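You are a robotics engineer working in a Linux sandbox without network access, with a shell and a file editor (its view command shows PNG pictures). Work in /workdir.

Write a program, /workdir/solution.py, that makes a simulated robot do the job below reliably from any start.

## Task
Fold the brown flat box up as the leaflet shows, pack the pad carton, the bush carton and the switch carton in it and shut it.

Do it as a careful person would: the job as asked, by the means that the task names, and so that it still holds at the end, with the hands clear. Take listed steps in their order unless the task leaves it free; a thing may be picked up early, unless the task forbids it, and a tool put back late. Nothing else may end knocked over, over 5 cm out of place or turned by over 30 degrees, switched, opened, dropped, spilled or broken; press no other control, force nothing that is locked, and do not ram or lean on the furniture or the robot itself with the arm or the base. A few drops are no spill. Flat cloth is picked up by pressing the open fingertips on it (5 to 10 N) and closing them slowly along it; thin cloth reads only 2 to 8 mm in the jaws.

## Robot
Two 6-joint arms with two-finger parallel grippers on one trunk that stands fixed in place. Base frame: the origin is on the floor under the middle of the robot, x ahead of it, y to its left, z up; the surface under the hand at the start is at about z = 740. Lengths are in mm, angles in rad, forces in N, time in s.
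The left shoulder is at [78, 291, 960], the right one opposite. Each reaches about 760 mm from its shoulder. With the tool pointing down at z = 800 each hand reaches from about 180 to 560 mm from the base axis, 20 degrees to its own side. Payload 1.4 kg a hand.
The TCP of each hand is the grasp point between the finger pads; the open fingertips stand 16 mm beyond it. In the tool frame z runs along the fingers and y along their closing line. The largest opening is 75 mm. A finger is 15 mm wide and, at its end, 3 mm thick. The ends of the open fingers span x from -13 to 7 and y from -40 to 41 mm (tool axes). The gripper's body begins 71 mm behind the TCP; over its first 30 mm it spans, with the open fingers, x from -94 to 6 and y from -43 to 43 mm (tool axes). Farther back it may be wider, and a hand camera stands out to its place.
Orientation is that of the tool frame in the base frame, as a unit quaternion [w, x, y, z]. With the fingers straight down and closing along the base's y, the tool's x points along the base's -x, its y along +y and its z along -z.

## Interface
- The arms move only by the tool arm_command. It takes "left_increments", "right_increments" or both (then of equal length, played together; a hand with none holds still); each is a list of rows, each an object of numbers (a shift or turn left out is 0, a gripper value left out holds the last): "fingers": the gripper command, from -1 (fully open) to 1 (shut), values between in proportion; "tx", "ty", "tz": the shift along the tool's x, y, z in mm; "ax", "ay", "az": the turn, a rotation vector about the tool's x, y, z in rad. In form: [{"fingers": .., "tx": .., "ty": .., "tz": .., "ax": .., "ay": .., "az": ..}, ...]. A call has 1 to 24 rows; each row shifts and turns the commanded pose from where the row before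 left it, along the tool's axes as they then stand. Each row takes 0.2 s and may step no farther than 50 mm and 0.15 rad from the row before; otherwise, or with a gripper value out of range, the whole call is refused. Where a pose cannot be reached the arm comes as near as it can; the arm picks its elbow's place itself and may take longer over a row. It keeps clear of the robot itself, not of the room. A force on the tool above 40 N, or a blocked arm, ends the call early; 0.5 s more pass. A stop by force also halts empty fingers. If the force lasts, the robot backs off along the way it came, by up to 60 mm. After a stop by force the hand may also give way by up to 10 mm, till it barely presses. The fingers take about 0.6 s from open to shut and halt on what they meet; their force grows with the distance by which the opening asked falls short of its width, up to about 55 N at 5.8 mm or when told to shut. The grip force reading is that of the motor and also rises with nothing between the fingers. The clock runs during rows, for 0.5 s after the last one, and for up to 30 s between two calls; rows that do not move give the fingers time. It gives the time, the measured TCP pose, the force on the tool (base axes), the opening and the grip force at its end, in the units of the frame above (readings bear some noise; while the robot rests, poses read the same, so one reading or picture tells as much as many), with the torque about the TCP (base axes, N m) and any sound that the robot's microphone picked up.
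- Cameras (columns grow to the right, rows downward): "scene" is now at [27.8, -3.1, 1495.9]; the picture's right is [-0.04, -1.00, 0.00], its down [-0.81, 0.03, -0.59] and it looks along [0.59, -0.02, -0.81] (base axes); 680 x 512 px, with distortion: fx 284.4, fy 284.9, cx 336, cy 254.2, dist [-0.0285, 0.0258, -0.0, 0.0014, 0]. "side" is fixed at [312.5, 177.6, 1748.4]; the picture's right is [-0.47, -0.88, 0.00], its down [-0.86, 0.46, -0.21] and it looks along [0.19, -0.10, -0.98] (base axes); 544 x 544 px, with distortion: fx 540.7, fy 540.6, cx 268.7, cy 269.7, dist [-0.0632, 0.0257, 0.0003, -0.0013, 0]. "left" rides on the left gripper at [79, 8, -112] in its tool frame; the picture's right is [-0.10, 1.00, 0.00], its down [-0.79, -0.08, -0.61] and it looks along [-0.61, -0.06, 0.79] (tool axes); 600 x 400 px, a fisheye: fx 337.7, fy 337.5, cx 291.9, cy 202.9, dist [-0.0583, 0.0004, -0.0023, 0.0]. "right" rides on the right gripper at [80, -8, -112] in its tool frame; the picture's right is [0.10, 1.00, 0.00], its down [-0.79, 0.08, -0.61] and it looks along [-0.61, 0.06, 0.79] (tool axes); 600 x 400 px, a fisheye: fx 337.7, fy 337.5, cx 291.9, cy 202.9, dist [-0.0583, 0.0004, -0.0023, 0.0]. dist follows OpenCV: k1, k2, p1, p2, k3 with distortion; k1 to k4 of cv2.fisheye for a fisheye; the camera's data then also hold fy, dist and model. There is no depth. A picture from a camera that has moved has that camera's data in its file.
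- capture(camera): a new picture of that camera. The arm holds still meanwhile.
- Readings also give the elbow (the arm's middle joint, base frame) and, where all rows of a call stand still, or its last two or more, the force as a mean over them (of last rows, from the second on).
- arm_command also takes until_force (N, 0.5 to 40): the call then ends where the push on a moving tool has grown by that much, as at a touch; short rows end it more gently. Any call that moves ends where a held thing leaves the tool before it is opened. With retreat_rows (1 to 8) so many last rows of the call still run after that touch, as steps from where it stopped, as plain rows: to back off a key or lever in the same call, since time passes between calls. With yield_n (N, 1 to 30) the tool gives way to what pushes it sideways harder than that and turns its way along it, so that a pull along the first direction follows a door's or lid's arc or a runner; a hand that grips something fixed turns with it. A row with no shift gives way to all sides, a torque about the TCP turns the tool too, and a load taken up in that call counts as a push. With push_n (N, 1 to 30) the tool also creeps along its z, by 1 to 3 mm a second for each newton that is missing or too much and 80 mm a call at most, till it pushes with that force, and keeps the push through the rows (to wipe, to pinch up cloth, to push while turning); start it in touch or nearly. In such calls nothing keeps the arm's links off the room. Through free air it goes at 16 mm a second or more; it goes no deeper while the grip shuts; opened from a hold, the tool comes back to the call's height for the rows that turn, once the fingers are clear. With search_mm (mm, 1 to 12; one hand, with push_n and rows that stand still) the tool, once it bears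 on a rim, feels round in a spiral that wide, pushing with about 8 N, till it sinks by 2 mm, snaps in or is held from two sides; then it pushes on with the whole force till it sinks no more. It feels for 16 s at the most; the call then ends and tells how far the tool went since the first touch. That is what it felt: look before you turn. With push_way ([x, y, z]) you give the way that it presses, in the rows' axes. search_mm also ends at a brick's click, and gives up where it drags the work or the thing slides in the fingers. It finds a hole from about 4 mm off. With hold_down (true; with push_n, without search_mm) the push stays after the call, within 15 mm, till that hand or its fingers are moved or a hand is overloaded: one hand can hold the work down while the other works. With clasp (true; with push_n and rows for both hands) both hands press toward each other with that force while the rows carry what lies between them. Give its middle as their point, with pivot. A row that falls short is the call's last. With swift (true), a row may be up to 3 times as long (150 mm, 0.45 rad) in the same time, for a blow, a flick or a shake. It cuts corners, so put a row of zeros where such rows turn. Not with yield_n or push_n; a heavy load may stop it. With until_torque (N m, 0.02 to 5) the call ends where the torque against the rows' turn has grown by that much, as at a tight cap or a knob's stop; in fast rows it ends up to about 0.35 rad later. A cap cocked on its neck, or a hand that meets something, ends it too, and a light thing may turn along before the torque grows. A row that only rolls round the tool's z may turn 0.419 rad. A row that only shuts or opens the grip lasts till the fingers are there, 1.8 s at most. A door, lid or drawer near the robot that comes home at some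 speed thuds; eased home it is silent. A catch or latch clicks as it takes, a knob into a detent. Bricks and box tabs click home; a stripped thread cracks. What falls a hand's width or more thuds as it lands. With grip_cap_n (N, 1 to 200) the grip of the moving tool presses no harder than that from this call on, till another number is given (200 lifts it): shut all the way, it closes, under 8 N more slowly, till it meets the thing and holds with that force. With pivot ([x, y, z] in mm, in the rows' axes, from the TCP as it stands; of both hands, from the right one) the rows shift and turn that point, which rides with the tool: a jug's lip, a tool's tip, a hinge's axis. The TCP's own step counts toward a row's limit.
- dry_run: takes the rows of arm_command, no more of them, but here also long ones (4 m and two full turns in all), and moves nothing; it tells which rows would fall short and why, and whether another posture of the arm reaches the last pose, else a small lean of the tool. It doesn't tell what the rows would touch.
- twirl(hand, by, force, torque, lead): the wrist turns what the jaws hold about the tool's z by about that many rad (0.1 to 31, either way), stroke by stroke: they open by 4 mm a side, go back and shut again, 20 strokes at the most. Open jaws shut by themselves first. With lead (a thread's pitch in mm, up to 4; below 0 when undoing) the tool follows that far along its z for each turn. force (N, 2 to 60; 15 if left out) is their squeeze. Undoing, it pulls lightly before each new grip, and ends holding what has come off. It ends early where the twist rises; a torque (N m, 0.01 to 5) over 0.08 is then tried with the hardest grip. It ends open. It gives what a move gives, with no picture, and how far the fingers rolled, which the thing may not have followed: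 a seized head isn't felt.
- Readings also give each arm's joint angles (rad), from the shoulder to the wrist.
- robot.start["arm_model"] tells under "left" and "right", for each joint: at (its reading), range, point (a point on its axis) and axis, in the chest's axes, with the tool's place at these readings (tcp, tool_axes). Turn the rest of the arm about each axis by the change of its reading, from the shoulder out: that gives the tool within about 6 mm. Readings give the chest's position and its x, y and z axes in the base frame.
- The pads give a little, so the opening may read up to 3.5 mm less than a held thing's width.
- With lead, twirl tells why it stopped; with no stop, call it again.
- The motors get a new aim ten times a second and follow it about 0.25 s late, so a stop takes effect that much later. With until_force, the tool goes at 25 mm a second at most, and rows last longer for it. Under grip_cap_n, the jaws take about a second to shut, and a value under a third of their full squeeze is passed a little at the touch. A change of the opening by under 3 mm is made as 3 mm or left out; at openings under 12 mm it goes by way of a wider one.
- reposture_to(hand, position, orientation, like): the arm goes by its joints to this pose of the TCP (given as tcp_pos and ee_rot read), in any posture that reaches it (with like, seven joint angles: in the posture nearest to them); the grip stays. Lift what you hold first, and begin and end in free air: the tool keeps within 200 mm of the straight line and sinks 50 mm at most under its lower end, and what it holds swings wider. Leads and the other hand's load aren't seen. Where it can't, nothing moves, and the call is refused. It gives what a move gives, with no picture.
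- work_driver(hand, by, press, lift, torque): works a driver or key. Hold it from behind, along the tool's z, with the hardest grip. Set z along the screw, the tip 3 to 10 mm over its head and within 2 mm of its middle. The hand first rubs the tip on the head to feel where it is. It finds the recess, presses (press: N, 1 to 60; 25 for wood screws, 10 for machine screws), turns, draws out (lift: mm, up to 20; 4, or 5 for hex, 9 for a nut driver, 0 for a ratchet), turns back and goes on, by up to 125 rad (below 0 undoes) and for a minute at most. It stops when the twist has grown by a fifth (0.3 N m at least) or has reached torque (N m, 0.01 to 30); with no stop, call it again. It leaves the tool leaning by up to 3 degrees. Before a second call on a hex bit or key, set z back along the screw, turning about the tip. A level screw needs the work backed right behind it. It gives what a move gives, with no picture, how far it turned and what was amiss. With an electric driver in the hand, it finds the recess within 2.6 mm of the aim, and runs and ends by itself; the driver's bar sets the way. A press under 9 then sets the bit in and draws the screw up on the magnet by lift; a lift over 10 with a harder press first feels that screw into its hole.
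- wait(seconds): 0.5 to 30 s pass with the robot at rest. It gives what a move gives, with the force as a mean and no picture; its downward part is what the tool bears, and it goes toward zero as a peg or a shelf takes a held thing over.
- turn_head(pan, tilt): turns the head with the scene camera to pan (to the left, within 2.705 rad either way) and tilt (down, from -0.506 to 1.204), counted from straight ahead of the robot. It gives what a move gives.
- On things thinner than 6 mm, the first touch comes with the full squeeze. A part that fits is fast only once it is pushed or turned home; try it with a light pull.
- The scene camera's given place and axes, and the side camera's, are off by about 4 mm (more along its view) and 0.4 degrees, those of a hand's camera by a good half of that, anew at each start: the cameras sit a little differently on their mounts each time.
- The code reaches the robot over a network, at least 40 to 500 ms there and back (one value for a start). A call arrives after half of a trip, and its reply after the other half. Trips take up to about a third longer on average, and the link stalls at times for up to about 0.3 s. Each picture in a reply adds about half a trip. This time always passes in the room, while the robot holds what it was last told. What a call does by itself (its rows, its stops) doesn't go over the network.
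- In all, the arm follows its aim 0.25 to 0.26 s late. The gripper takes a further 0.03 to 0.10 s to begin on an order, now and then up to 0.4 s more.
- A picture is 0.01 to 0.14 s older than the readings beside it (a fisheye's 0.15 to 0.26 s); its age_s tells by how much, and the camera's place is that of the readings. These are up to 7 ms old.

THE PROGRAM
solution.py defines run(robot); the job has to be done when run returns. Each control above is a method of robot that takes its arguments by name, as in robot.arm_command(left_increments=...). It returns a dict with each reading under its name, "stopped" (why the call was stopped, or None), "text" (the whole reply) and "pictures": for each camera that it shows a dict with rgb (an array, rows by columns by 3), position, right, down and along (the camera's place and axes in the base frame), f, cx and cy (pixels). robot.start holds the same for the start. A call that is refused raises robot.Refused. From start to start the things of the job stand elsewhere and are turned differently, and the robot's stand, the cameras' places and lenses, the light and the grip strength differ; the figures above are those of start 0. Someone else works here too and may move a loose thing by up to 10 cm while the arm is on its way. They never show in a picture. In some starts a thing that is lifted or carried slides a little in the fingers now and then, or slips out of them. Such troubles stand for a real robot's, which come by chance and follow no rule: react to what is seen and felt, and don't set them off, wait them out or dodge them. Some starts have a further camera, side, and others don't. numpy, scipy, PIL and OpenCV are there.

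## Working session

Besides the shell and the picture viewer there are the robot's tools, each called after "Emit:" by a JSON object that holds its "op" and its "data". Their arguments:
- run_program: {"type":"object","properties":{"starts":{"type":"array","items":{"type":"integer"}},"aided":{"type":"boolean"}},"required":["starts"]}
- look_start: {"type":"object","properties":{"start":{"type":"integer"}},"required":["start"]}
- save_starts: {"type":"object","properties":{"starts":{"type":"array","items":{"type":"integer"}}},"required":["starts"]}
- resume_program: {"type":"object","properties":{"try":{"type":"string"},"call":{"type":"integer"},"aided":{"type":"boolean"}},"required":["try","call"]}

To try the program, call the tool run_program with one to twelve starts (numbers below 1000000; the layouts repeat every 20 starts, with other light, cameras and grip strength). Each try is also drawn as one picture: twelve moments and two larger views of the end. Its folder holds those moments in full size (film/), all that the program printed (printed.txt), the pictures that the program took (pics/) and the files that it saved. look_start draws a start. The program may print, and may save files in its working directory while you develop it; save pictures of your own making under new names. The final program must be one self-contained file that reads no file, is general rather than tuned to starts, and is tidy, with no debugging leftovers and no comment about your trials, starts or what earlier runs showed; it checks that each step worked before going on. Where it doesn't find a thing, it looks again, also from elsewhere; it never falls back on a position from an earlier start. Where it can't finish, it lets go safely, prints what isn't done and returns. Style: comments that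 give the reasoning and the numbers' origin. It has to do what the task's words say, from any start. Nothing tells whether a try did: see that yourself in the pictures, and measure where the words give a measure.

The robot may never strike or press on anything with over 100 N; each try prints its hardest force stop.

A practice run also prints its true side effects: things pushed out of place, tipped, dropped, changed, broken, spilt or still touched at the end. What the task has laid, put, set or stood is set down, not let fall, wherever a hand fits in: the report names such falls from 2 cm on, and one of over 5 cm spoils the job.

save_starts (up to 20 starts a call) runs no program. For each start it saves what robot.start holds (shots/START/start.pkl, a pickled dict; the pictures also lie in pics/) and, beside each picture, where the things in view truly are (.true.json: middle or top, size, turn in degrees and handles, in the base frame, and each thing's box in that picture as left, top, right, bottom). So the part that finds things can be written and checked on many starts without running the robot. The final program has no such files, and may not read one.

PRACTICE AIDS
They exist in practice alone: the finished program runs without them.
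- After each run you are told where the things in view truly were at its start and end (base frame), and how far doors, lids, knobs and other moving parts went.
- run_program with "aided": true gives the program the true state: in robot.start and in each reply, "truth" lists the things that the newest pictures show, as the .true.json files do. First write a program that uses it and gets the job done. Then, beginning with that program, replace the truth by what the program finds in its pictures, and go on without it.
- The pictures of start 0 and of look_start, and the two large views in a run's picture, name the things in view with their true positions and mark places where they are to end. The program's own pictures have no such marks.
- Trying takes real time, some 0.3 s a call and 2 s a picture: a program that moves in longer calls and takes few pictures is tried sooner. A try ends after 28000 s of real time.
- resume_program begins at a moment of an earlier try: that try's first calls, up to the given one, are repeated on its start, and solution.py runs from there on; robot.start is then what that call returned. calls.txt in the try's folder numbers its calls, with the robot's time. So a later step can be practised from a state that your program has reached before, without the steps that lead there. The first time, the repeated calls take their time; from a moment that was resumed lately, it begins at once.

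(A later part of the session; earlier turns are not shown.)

View /workdir/runs/136_start1044/film.png

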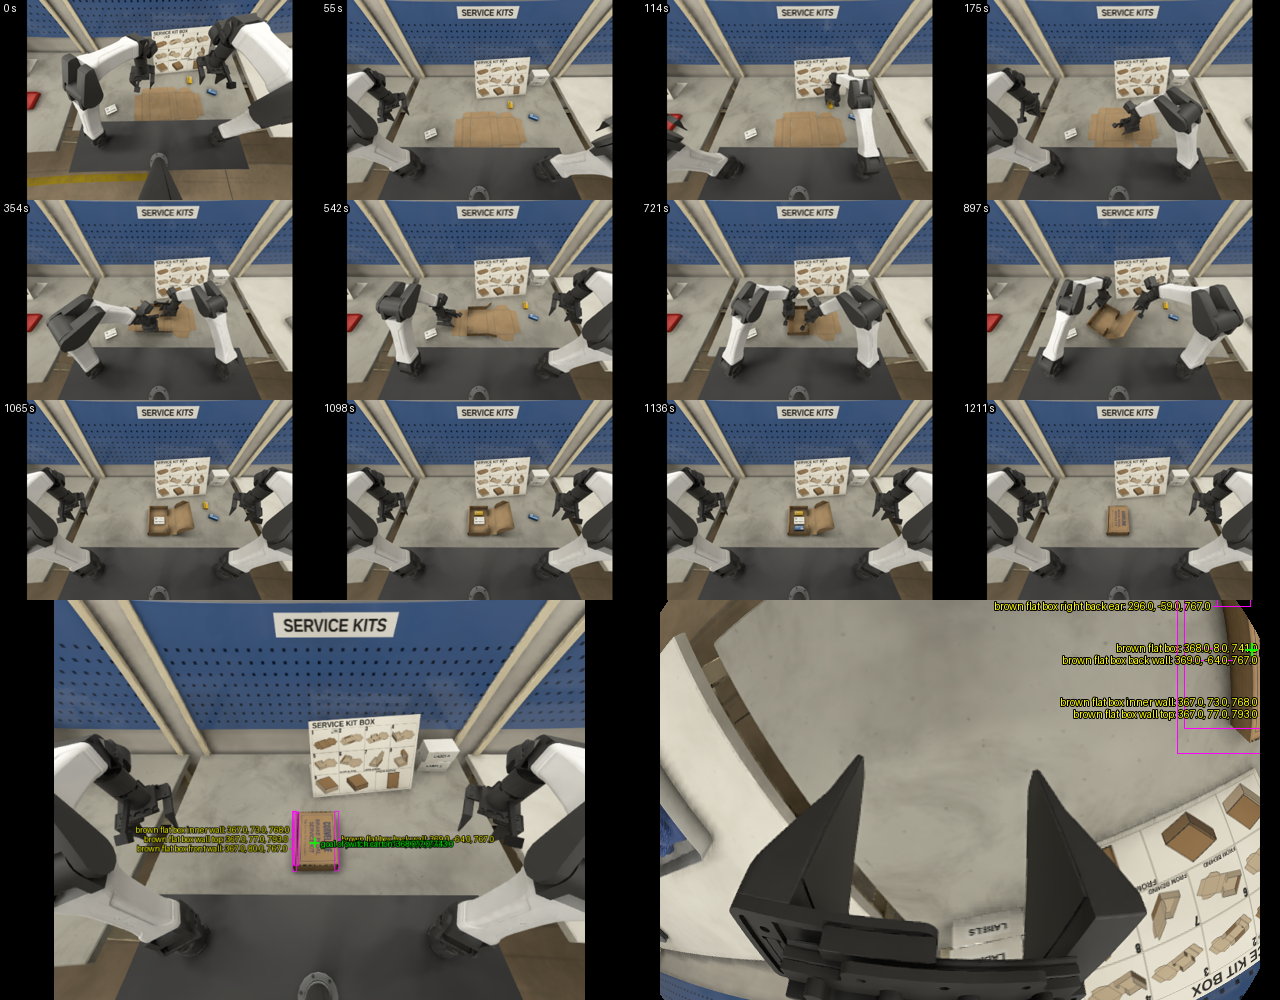

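View /workdir/runs/136_start1048/film.png

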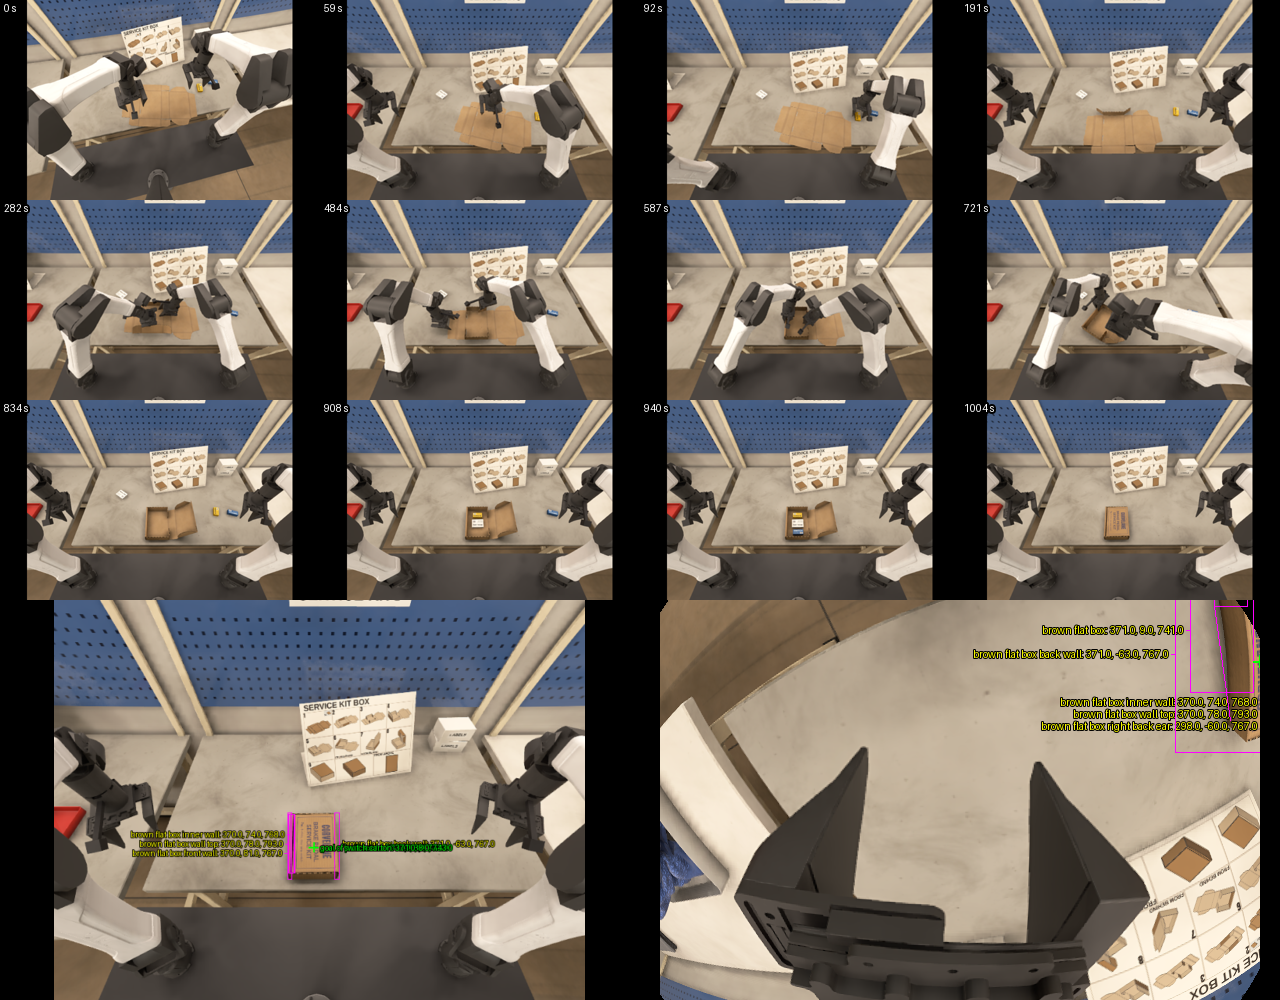

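```bash
cd /workdir && for d in runs/136_start*; do echo "== $d"; cat $d/printed.txt | cut -c1-200 | tail -5; done; ls runs/136_start1044 runs/136_start1044/film; ls runs/136_start1044/pics | tail -12
```

```text
== runs/136_start1032
The box is folded, packed and shut.
== runs/136_start1043
The box is folded, packed and shut.
== runs/136_start1044
The box is folded, packed and shut.
== runs/136_start1045
The box is folded, packed and shut.
== runs/136_start1046
fold in the back ears: ('ear', -1, 1) stands at 84 degrees
pack the bush carton: the bush carton slipped out of the fingers
pack the bush carton: the bush carton does not lie in the box
The box is folded, packed and shut.
== runs/136_start1048
The box is folded, packed and shut.
== runs/136_start1049
The box is folded, packed and shut.
== runs/136_start1050
The box is folded, packed and shut.
== runs/136_start1051
The box is folded, packed and shut.
== runs/136_start1052
pack the bush carton: the bush carton is not under the hand
pack the bush carton: the bush carton does not lie in the box
The box is folded, packed and shut.
== runs/136_start1054
The box is folded, packed and shut.
== runs/136_start1055
The box is folded, packed and shut.
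runs/136_start1044:
calls.txt
film
film.png
pics
printed.txt
solution.py

runs/136_start1044/film:
00_0s.png
01_55s.png
02_114s.png
03_175s.png
04_354s.png
05_542s.png
06_721s.png
07_897s.png
08_1065s.png
09_1098s.png
10_1136s.png
11_1211s.png
559_scene.json
559_scene.png
561_scene.json
561_scene.png
564_left.json
564_left.png
592_scene.json
592_scene.png
595_left.json
595_left.png
599_right.json
599_right.png
```

```bash
cd /workdir && sed -n 1,560p solution.py
```

```text
"""Folds the flat service kit box, packs the three cartons and shuts the lid."""
import itertools
import re
from contextlib import suppress
from dataclasses import dataclass, replace

import cv2
import numpy as np
from scipy.ndimage import binary_fill_holes, map_coordinates
from scipy.spatial.transform import Rotation

DEG = np.pi / 180
UP = np.array([0.0, 0.0, 1.0])
AHEAD = np.array([1.0, 0.0, 0.0])
ZERO = np.zeros(3)
TABLE = 740.0  # height of the bench top, from the task; the arms' calibration takes up the rest


class Trouble(Exception):
    """A step went wrong in a way that looking again and retrying may mend."""


def vec(*values):
    return np.array(values, float)


def unit(v):
    return v / np.linalg.norm(v)


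def lean(way, toward, angle):
    """A way turned by so many degrees toward another that is square to it."""
    return way * np.cos(angle * DEG) + toward * np.sin(angle * DEG)


def rot(v):
    """The rotation matrix of a rotation vector."""
    return cv2.Rodrigues(np.asarray(v, float))[0]


def rotvec(matrix):
    return Rotation.from_matrix(matrix).as_rotvec()


def skew(v):
    return np.array([[0, -v[2], v[1]], [v[2], 0, -v[0]], [-v[1], v[0], 0]])


def nearest_rotation(matrix):
    u, _, v = np.linalg.svd(matrix)
    return u @ v


def wrap(angle):
    return (angle + np.pi) % (2 * np.pi) - np.pi


# ---------------------------------------------------------------- pictures

class Picture:
    """One picture with its lens and its camera's place."""

    def __init__(self, data):
        self.rgb = np.asarray(data["rgb"])
        self.position = vec(*data["position"])
        self.axes = nearest_rotation(np.array([data["right"], data["down"], data["along"]], float).T)
        # As reported; and the part of the state that holds this camera's errors, the map from there
        # to its shift and turn, and the point that it turns about.
        self.reported, self.block, self.errors, self.pivot = (self.position, self.axes), None, None, None
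        self.focal = vec(data["f"], data.get("fy", data["f"]))
        self.centre = vec(data["cx"], data["cy"])
        self.dist = vec(*data.get("dist", [0] * 5))
        self.fisheye = data.get("model") == "fisheye"
        colour = cv2.GaussianBlur(self.rgb.astype("f4"), (0, 0), 0.8)
        self.light = colour.mean(-1)
        # Red minus blue over the sum: about 0.17 higher on card than on the bench, in light or shade.
        self.brown = (colour[..., 0] - colour[..., 2]) / (colour.sum(-1) + 10)
        # The black hands hide things. Card in shade is as dark but browner, and dark lines under
        # 5 px are only its cut edges.
        dark = self.light < 0.45 * np.percentile(self.light, 85)
        black = dark & (self.brown < np.median(np.append(self.brown[dark], 0)) + 0.1)
        black = cv2.morphologyEx(black.astype("u1"), cv2.MORPH_OPEN, np.ones((5, 5)))
        self.hidden = cv2.dilate(black, np.ones((7, 7)))

    def correct(self, error):
        """Shifts and turns the camera from its reported place."""
        position, axes = self.reported
        self.position = self.pivot + error[:3] + rot(error[3:]) @ (position - self.pivot)
        self.axes = rot(error[3:]) @ axes

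    def project(self, points):
        x, y, z = np.moveaxis((points - self.position) @ self.axes, -1, 0)
        k = self.dist
        if self.fisheye:
            r = np.hypot(x, y) + 1e-9
            t = np.minimum(np.arctan2(r, z), 1.5)
            gain = t * np.polyval([k[3], k[2], k[1], k[0], 1], t * t) / r
            u, v = x * gain, y * gain
        else:
            z = np.maximum(z, 0.4 * np.hypot(x, y) + 1e-9)
            x, y = x / z, y / z
            r2 = x * x + y * y
            gain = np.polyval([k[4], k[1], k[0], 1], r2)
            u = x * gain + 2 * k[2] * x * y + k[3] * (r2 + 2 * x * x)
            v = y * gain + 2 * k[3] * x * y + k[2] * (r2 + 2 * y * y)
        return np.stack([u, v], -1) * self.focal + self.centre

    @staticmethod
    def sample(image, pixels, outside=np.nan, order=1):
        return map_coordinates(image, [pixels[..., 1], pixels[..., 0]], order=order, cval=outside)

    def shows(self, pixels):
        return self.sample(self.hidden, pixels, 1, 0) == 0

    def paint(self, image, corners, value, pieces=4):
        """Fills a polygon of the room. The lens bends its sides, so each is drawn in pieces."""
        points = np.linspace(corners, np.roll(corners, -1, 0), pieces, endpoint=False, axis=1).reshape(-1, 3)
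        cv2.fillPoly(image, [(self.project(points) * 16).round().astype("i4")], value, shift=4)

    def draw(self, shape):
        """For each pixel, 0 where it should show no card, 1 on card, and 2 on the tray's steep walls."""
        image = np.zeros(self.light.shape, "f4")
        lowest_first = sorted(zip(shape.panels(), OUTLINES), key=lambda pair: pair[0][:, 2].mean())
        for corners, (name, _) in lowest_first:
            normal = unit(np.cross(corners[1] - corners[0], corners[2] - corners[0]))
            facing_up = 1 if name in LID_PARTS else normal[2] * np.sign(normal @ (self.position - corners[0]))
            self.paint(image, corners, np.interp(facing_up, (0.2, 0.7), (2, 1)))
        return image

    def contrast(self, pixels, normals):
        """The steepest change of light or colour across each pixel's edge, within 1.5 px of it."""
        line = pixels[:, None] + normals[:, None] * np.arange(-2.5, 3)[None, :, None]
        light, brown = np.log(self.sample(self.light, line) + 5), self.sample(self.brown, line)
        change = np.abs(light[:, 2:] - light[:, :-2]) + 2.5 * np.abs(brown[:, 2:] - brown[:, :-2])
        return np.nan_to_num((change * (0.7, 1, 1, 0.7)).max(1))

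    def finger_end(self, near):
        """The pixel of a black finger's end, which points up in its hand's pictures, or None."""
        corner = np.round(near).astype(int) - 18
        patch = self.light[corner[1]:corner[1] + 40, corner[0]:corner[0] + 37]
        patch = cv2.resize(patch, None, fx=4, fy=4, interpolation=cv2.INTER_CUBIC)
        finger, behind = np.percentile(patch[-20:], 10), np.median(patch[:40])
        _, labels = cv2.connectedComponents((patch < (finger + behind) / 2).astype("u1"))
        rows, columns = np.nonzero(labels == labels[-1, patch[-1].argmin()])
        if behind < 1.6 * finger or rows.min() < 4 or np.ptp(columns[rows < rows.min() + 16]) > 48:
            return None
        return corner + (vec(columns[rows < rows.min() + 8].mean(), rows.min()) - 1.5) / 4


# ---------------------------------------------------------------- the box

def both_halves(half):
    return half + [(-x, y) for x, y in half[::-1]]


def box_panels():
    """name: (parent, a point on the crease, the crease's axis, outline, all as the blank lies flat).

    Box axes: origin under the middle of the base, y toward the lid, z up. The sizes are the
    blank's, measured in rectified pictures. A positive turn about the axis folds a panel inward.
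    """
    panels = {
        "base": (None, None, None, both_halves([(101.5, -71.5), (101.5, 71.5)])),
        "front": ("base", (0, -71.5), (-1, 0), both_halves([(101.5, -122.5), (101.5, -71.5)])),
        "top": ("front", (0, -122.5), (-1, 0), both_halves([(99, -129.8), (99, -122.5)])),
        "inner": ("top", (0, -129.8), (-1, 0), both_halves([(95, -177.5), (98.5, -129.8)])),
        "back": ("base", (0, 71.5), (1, 0), both_halves([(100.5, 71.5), (100.5, 122.5)])),
        "lid": ("back", (0, 122.5), (1, 0), both_halves([(97, 122.5), (97, 255.5)])),
        "flap": ("lid", (0, 255.5), (1, 0), both_halves([(92, 255.5), (80, 298)])),
    }
    side = np.array([(101.5, -68), (152.4, -68), (152.4, 68), (101.5, 68)])
    ear = np.array([(103.5, 68), (150.5, 68), (150.5, 109), (140, 127), (103.5, 127)])
    wing = np.array([(97, 129), (107, 132), (116, 139), (126, 151), (140, 177), (140, 232), (97, 249)])
    for sx in (1, -1):
        panels["side", sx] = ("base", (101.5 * sx, 0), (0, -sx), side * (sx, 1))
        panels["wing", sx] = ("lid", (97 * sx, 0), (0, -sx), wing * (sx, 1))
        for sy in (1, -1):
            panels["ear", sx, sy] = (("side", sx), (0, 68 * sy), (sy, 0), ear * (sx, sy))
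    return panels


CARD = 3.0
PANELS = box_panels()
NAMES = list(PANELS)
CREASES = NAMES[1:]
TABS = [np.array([(38, -177.5), (42, -180), (70, -180), (74, -177.5)]) * (sx, 1) for sx in (1, -1)]


STRIP, COVER = ("front", "top", "inner"), ("back", "lid")


def resting_angles(creases):
    """The angles in which a crease, or a chain of them, may be found."""
    if creases == STRIP:  # the top is too narrow to tell its two creases apart
        return [(wall, bent, bent) for wall in range(0, 91, 6) for bent in range(0, 91, 6)]
    if creases == COVER:  # the back wall rises first, till it stands at its ears
        totals = np.r_[0:160:4, 160:183:2]
        backs = np.interp(totals, (0, 66, 100, 150, 165), (0, 40, 52, 84, 88))
        return np.c_[backs, totals - backs]
    # Only the ears bend far backward. It is near square that the last degrees count.
    return np.r_[-56 if creases[0][0] == "ear" else -8:70:6, 70:112:2][:, None]


def lineage(name):
    return [] if name == "base" else [name] + lineage(PANELS[name][0])


LID_PARTS = [name for name in CREASES if "back" in lineage(name)]


def anticlockwise(outline):
    outline = np.array(outline, float)
    return outline if cv2.contourArea(outline.astype("f4"), True) > 0 else outline[::-1]


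OUTLINES = [(name, anticlockwise(PANELS[name][3])) for name in NAMES]
OUTLINES += [("inner", anticlockwise(tab)) for tab in TABS]


def edge_samples(step=4.0):
    """Points along all outlines, with the way along the edge, the way out and the panel's number."""
    rows = []
    for name, outline in OUTLINES:
        for a, b in zip(outline, np.roll(outline, -1, 0)):
            length = np.linalg.norm(b - a)
            along = (b - a) / length
            for s in np.linspace(3, length - 3, int(length / step)) if length > 9 else []:
                rows.append([*(a + s * along), 0, *along, 0, along[1], -along[0], 0, NAMES.index(name)])
    rows = np.array(rows)
    return rows[:, :3], rows[:, 3:6], rows[:, 6:9], rows[:, 9].astype(int)


EDGE_AT, EDGE_ALONG, EDGE_OUT, EDGE_PANEL = edge_samples()
MOVED_BY = np.array([[crease in lineage(name) for crease in CREASES] for name in NAMES])


class Shape:
    """The box at one place, with one set of crease angles."""

    def __init__(self, values):
        self.origin = vec(values[0], values[1], TABLE)
        self.axes = rot(UP * values[2])
        self.frames = {"base": (self.origin + UP * CARD / 2, self.axes)}
        self.hinges = []
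        for name, angle in zip(CREASES, values[3:]):
            parent, point, axis, _ = PANELS[name]
            shift, axes = self.frames[parent]
            point, axis = vec(*point, 0), vec(*axis, 0)
            turn = rot(axis * angle)
            self.frames[name] = (shift + axes @ (point - turn @ point), axes @ turn)
            self.hinges.append((shift + axes @ point, axes @ axis))

    def panels(self):
        """The corners of each panel in the room."""
        return [self.frames[name][0] + outline @ self.frames[name][1][:, :2].T for name, outline in OUTLINES]

    def edges(self):
        """The edge samples in the room: place on the card's middle plane, along, out, face normal."""
        shift = np.array([self.frames[name][0] for name in NAMES])[EDGE_PANEL]
        axes = np.array([self.frames[name][1] for name in NAMES])[EDGE_PANEL]
        at, along, out = (np.einsum("nij,nj->ni", axes, v) for v in (EDGE_AT, EDGE_ALONG, EDGE_OUT))
        return shift + at, along, out, axes[:, :, 2]

    def covers(self, eye, points, margin=0.0):
        """For each point, the share of the way from the eye at which card is first met (or inf)."""
        first = np.full(len(points), np.inf)
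        for name, outline in OUTLINES:
            shift, axes = self.frames[name]
            start, ways = (eye - shift) @ axes, (points - eye) @ axes
            sides = np.roll(outline, -1, 0) - outline
            normals = np.c_[sides[:, 1], -sides[:, 0]] / np.linalg.norm(sides, axis=1)[:, None]
            limits = np.r_[(normals * outline).sum(1) + margin, CARD / 2 + margin, CARD / 2 + margin]
            normals = np.vstack([np.c_[normals, np.zeros(len(normals))], UP, -UP])
            rate = ways @ normals.T + 1e-12
            share = (limits - normals @ start) / rate
            enter = np.where(rate < 0, share, 0).max(1)
            leave = np.where(rate > 0, share, np.inf).min(1)
            first = np.where(enter < leave, np.minimum(first, enter), first)
        return first

    def motion(self, points, panels, gradient):
        """How gradient . point changes with the box's place and its crease angles."""
        columns = [gradient[:, 0], gradient[:, 1], np.cross(points - self.origin, gradient)[:, 2]]
        for k, (point, axis) in enumerate(self.hinges):
            columns.append(np.cross(points - point, gradient) @ axis * MOVED_BY[panels, k])
        return np.stack(columns, 1)


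def image_normals(picture, points, along):
    pixels = picture.project(points)
    tangent = picture.project(points + along) - pixels
    length = np.linalg.norm(tangent, axis=1, keepdims=True) + 1e-9
    return pixels, tangent[:, ::-1] * (1, -1) / length


def pixel_gradient(picture, points, normals):
    """Pixels across the edge for each millimetre that its point moves."""
    pixels = picture.project(points)
    return np.stack([((picture.project(points + e) - pixels) * normals).sum(1) for e in np.eye(3)], 1)


def silhouette(shape, picture):
    """The edge samples where card should stand against something else, and the way out there."""
    at, along, out, face = shape.edges()
    across = np.cross(along, at - picture.position)
    across /= np.linalg.norm(across, axis=1, keepdims=True) + 1e-9
    found = []
    for sign in (1, -1):
        way = sign * across
        # Of the cut edge's two rims, the one farther out in the picture makes the outline.
        rim = at + face * np.sign((face * way).sum(1))[:, None] * CARD / 2
        clear = (out * way).sum(1) > -0.15
        for gap in (0.8, 4.0):
            clear[clear] = np.isinf(shape.covers(picture.position, (rim + gap * way)[clear]))
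        found.append((rim[clear], along[clear], way[clear], EDGE_PANEL[clear]))
    rim, along, way, panels = (np.concatenate(part) for part in zip(*found))
    pixels, normals = image_normals(picture, rim, along)
    normals *= np.sign(((picture.project(rim + way) - pixels) * normals).sum(1))[:, None]
    return rim, panels, pixels, normals


def find_edges(picture, pixels, normals, reach):
    """Searches across each expected edge for the step from card to bench. Gives found, offset."""
    offsets = np.arange(-reach.max() - 2, reach.max() + 2.1, 0.5)
    line = pixels[:, None] + normals[:, None] * offsets[None, :, None]
    brown = np.where(picture.shows(line), picture.sample(picture.brown, line), np.nan)
    step = np.nan_to_num(brown[:, :-6] - brown[:, 6:], nan=-1)  # over 3 px; 0.07 or more at an edge
    before, peak, after, offsets = step[:, :-2], step[:, 1:-1], step[:, 2:], offsets[4:-4]
    nearness = np.abs(offsets) / reach[:, None]
    found = (nearness < 1) & (peak > 0.04) & (peak >= np.maximum(before, after)) & (before > 0) & (after > 0)
    best = np.arange(len(pixels)), (found * peak * (1 - 0.3 * nearness)).argmax(1)
    fine = 0.25 * (before - after) / np.minimum(before - 2 * peak + after, -1e-6)
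    return found[best], (offsets + fine.clip(-0.5, 0.5))[best]


def card_evidence(shape, picture):
    """For each pixel, whether it shows card and not bench, and steep card and not level, from -1 to 1.

    Both are scaled by the square millimetres that a pixel covers.
    """
    visible = picture.hidden == 0
    level = (picture.draw(shape) == 1) & visible
    if not level.any():
        return np.zeros((2, *visible.shape))
    card = np.clip((picture.brown - np.median(picture.brown[level]) + 0.07) / 0.04, -1, 1)
    # The light comes from above. The tray's walls show about half as light as level card.
    steep = np.clip((0.66 - picture.light / np.percentile(picture.light[level], 70)) / 0.1, -1, 1)
    area = (np.linalg.norm(shape.origin - picture.position) / picture.focal[0]) ** 2
    return np.array([card, steep * (card > 0)]) * visible * area


def likeness(shape, samples, picture, evidence):
    """How well a shape covers the card in a picture, and how well these of its edge samples show."""
    at, along, out, _ = (part[samples] for part in shape.edges())
    free = np.isinf(shape.covers(picture.position, at + out))
    pixels, normals = image_normals(picture, at[free], along[free])
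    seen = picture.shows(pixels)
    # Plain card shows a contrast under 0.08, an edge one of 0.3 or more.
    edges = (np.tanh(picture.contrast(pixels[seen], normals[seen]) / 0.3) - 0.4).sum()
    drawn = picture.draw(shape)
    return edges + (evidence[0][drawn > 0].sum() + (evidence[1] * (drawn - 1))[drawn > 1].sum()) / 30


# ---------------------------------------------------------------- what is known

# The spread of each arm's errors before it has seen anything (the task gives some millimetres and
# 2 to 6 degrees in all): joint zeros, camera mount, sag per N m, the arm's foot, joint gains.
ARM_SPREAD = np.r_[[0.04] * 6, [3.5] * 3, [0.005] * 3, [0.02] * 4, [10] * 3, [0.05] * 3, [0.03] * 6]
HEAD_SPREAD = vec(5, 5, 8, 0.01, 0.01, 0.01)
# What these errors leave unexplained from one picture to the next (play in the gears).
PLAY = vec(0.8, 0.8, 0.8, 0.004, 0.004, 0.004)
BOX = slice(0, 3 + len(CREASES))
HEAD = slice(BOX.stop, BOX.stop + 6)
ARMS = {"left": slice(HEAD.stop, HEAD.stop + len(ARM_SPREAD))}
ARMS["right"] = slice(ARMS["left"].stop, ARMS["left"].stop + len(ARM_SPREAD))


class Belief:
    """A Kalman filter over the box's place and creases and the errors of the head and the arms.

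    The box is the one gauge that all cameras see, so each picture of it both finds the box and
    tells where the hand that took it truly is.
    """

    def __init__(self):
        spread = np.r_[10, 10, 0.05, [0.003] * len(CREASES), HEAD_SPREAD, ARM_SPREAD, ARM_SPREAD]
        self.mean = np.zeros(len(spread))
        self.cov = np.diag(spread ** 2)

    def shape(self):
        return Shape(self.mean[BOX])

    def angle(self, crease):
        return self.mean[3 + CREASES.index(crease)] / DEG

    def expect(self, crease, angle, spread):
        """After a fold: the crease should now stand at this angle, give or take spread (degrees)."""
        k = 3 + CREASES.index(crease)
        self.cov[k, :] = self.cov[:, k] = 0
        self.mean[k], self.cov[k, k] = angle * DEG, (spread * DEG) ** 2

    def shaken(self, shift, turn):
        """The box may have slid by so many mm and degrees, and a raised lid have swung as far."""
        swung = np.array([name in LID_PARTS for name in CREASES]) * (self.angle("back") > 5)
        self.cov[BOX, BOX] += np.diag(np.r_[shift, shift, turn * DEG, swung * turn * DEG] ** 2)

    def put(self, values):
        """The box was found anew, to within a cell and a step of find_box's search."""
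        self.cov[:3, :] = self.cov[:, :3] = 0
        self.mean[BOX] = values
        self.shaken(10, 3)

    def scan(self, pictures, creases):
        """Tries a crease or a chain of creases at all angles and takes what matches the pictures best.

        Unlike observe, this needs no good guess, and it also sees card in front of card.
        """
        values, numbers = self.mean[BOX].copy(), [CREASES.index(crease) for crease in creases]
        moved = MOVED_BY[EDGE_PANEL][:, numbers].any(1)
        evidence = [card_evidence(self.shape(), picture) for picture in pictures]

        def score(angles):
            values[np.add(numbers, 3)] = np.multiply(angles, DEG)
            return sum(likeness(Shape(values), moved, *pair) for pair in zip(pictures, evidence))

        for crease, angle in zip(creases, max(resting_angles(creases), key=score)):
            self.expect(crease, angle, 2.5 * len(creases))

    def measure(self, block, jacobian, values, spread):
        """Takes in that jacobian times a block of the state gives these values."""
        gain = self.cov[:, block] @ jacobian.T
        gain = gain @ np.linalg.inv(jacobian @ gain[block] + np.eye(len(values)) * spread ** 2)
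        self.mean = self.mean + gain @ (values - jacobian @ self.mean[block])
        self.cov = self.cov - gain @ jacobian @ self.cov[block]

    def observe(self, picture):
        """Fits the box's outline in a picture and corrects the picture's camera.

        Gives the number of outline samples that fit: 0 if the box is not where it should be.
        """
        size = len(self.mean)
        to_camera = np.c_[np.zeros((6, size)), np.eye(6)]
        to_camera[:, picture.block] = picture.errors
        prior = np.r_[self.mean, np.zeros(6)]
        cov = np.diag(np.r_[np.zeros(size), PLAY ** 2])
        cov[:size, :size] = self.cov
        information = np.linalg.inv(cov)
        state, posterior = prior, information
        for limit in (45, 30, 18, 10, 6, 4, 3):
            picture.correct(to_camera @ state)
            centre, shape = picture.pivot + to_camera[:3] @ state, Shape(state[BOX])
            points, panels, pixels, normals = silhouette(shape, picture)
            gradient = pixel_gradient(picture, points, normals)
            jacobian = -np.c_[gradient, np.cross(points - centre, gradient)] @ to_camera
            jacobian[:, BOX] = shape.motion(points, panels, gradient)
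            seen = picture.shows(pixels) & picture.shows(pixels + 3 * normals)
            if seen.sum() < 10:
                break
            doubt = np.sqrt(((jacobian @ cov) * jacobian).sum(1))
            reach = np.minimum(3 * doubt + 3, limit)
            found, offset = find_edges(picture, pixels, normals, reach)
            jacobian, offset, width = jacobian[found], offset[found], np.maximum(reach[found] / 4, 1)
            change = np.zeros(len(state))
            for _ in range(4):
                # Neighbouring samples share their errors, so each counts as if 1.8 px or more off.
                weight = (1 + ((offset - jacobian @ change) / width) ** 2) ** -2 / (1.8 * width) ** 2
                posterior = information + jacobian.T @ (jacobian * weight[:, None])
                pull = jacobian.T @ (weight * offset) + information @ (prior - state)
                change = np.linalg.solve(posterior, pull)
            state = state + change
        else:
            good = int((np.abs(offset - jacobian @ change) < 1.2).sum())
            if good >= max(15, 0.52 * seen.sum()):
                picture.correct(to_camera @ state)
                self.mean, self.cov = state[:size], np.linalg.inv(posterior)[:size, :size]
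                return good
        picture.correct(to_camera @ prior)
        return 0


# ---------------------------------------------------------------- the arms

JOINTS = [0, 1, 3, 4, 5, 6]  # the third of the seven readings is not a joint of this arm
# From the force read against the lag behind the command: each joint's stiffness (N m a rad), and
# the lag that its friction leaves (rad).
STIFFNESS = vec(70, 75, 75, 10, 10, 10)
FRICTION_LAG = vec(4, 9, 9, 9, 5, 7) / 1000
FLEX = 0.1  # under load the links bend by a further tenth of the joints' lag, which no reading shows
MID_POSTURE = vec(0.7, 0.6, 1.6, 0.9, 1.57, 0)
TIP = vec(0, 0, 15)  # the end of the shut fingers, in the tool's axes
FINGER_ENDS = np.array([(6.4, 39, 14.6), (6.4, -39, 14.6)])  # the open ends as the camera sees them
ROW_TIME = 0.2
FAST = 230.0  # mm a second: just under a row's limit


@dataclass
class Step:
    """Bring the tool's point to at, with these axes, this opening and this force on the work."""
    at: np.ndarray
    axes: np.ndarray
    point: np.ndarray = None
    opening: float = None
    force: np.ndarray = None
    speed: float = 150.0


class Arm:
    """One arm: its kinematics, its true place, and the rows that take it along a path."""

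    def __init__(self, start, name, belief):
        self.name, self.belief = name, belief
        self.side = 1 if name == "left" else -1
        model = start["arm_model"][name]
        chest, axes = vec(*start["chest position"]), np.array(start["chest axes"]).T
        self.zero, self.limits = np.array(model["at"])[JOINTS], np.array(model["range"])[JOINTS]
        self.limits[2, 0] = 0.42  # the elbow is straight at 0.25, where the force cannot be reckoned
        self.points = np.array(model["point"])[JOINTS] @ axes.T + chest
        self.joint_axes = np.array([unit(axes @ model["axis"][j]) for j in JOINTS])
        self.tool = axes @ model["tcp"] + chest, nearest_rotation(axes @ np.array(model["tool_axes"]).T)
        self.foot, self.adrift = self.points[0], False
        self.read(start)
        self.restart()

    def read(self, reply):
        self.readings = list(reply[self.name + "_joint angles"])
        self.joints = np.array(self.readings)[JOINTS]
        w, x, y, z = reply[self.name + "_ee_rot"]
        self.reading = vec(*reply[self.name + "_tcp_pos"]), Rotation.from_quat([x, y, z, w]).as_matrix()
        self.opening = reply[self.name + "_opening"]
        self.felt = vec(*reply[self.name + "_ft_force"])

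    def restart(self):
        self.command, self.commanded_joints = self.reading, self.joints
        self.goal_joints = self.joints
        self.force, self.lead, self.heading = ZERO, np.zeros(6), np.zeros(6)

    def chain(self, joints):
        """The tool's place and axes, a point on each joint's axis, and the tool's Jacobian."""
        turn, shift, points, axes = np.eye(3), ZERO, [], []
        for point, axis, angle in zip(self.points, self.joint_axes, joints - self.zero):
            points.append(turn @ point + shift)
            axes.append(turn @ axis)
            local = rot(axis * angle)
            shift, turn = shift + turn @ (point - local @ point), turn @ local
        at, points, axes = turn @ self.tool[0] + shift, np.array(points), np.array(axes)
        return at, turn @ self.tool[1], points, np.vstack([np.cross(axes, at - points).T, axes.T])

    def solve(self, at, axes, joints=None):
        """Joints for a pose, and how far they stay from their limits (below 0: out of reach)."""
        if joints is None:
            bearing = np.arctan2(at[1] - self.foot[1], at[0] - self.foot[0])
            joints = np.r_[bearing * self.joint_axes[0, 2], MID_POSTURE[1:]]
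        scale = vec(1, 1, 1, 200, 200, 200)
        for _ in range(60):
            now, now_axes, _, jacobian = self.chain(joints)
            error = np.r_[at - now, cv2.Rodrigues(axes @ now_axes.T)[0].ravel()] * scale
            if np.abs(error).max() < 0.02:
                return joints, min((joints - self.limits[:, 0]).min(), (self.limits[:, 1] - joints).min())
            jacobian = jacobian * scale[:, None]
            change = np.linalg.solve(jacobian.T @ jacobian + 25 * np.eye(6), jacobian.T @ error)
```

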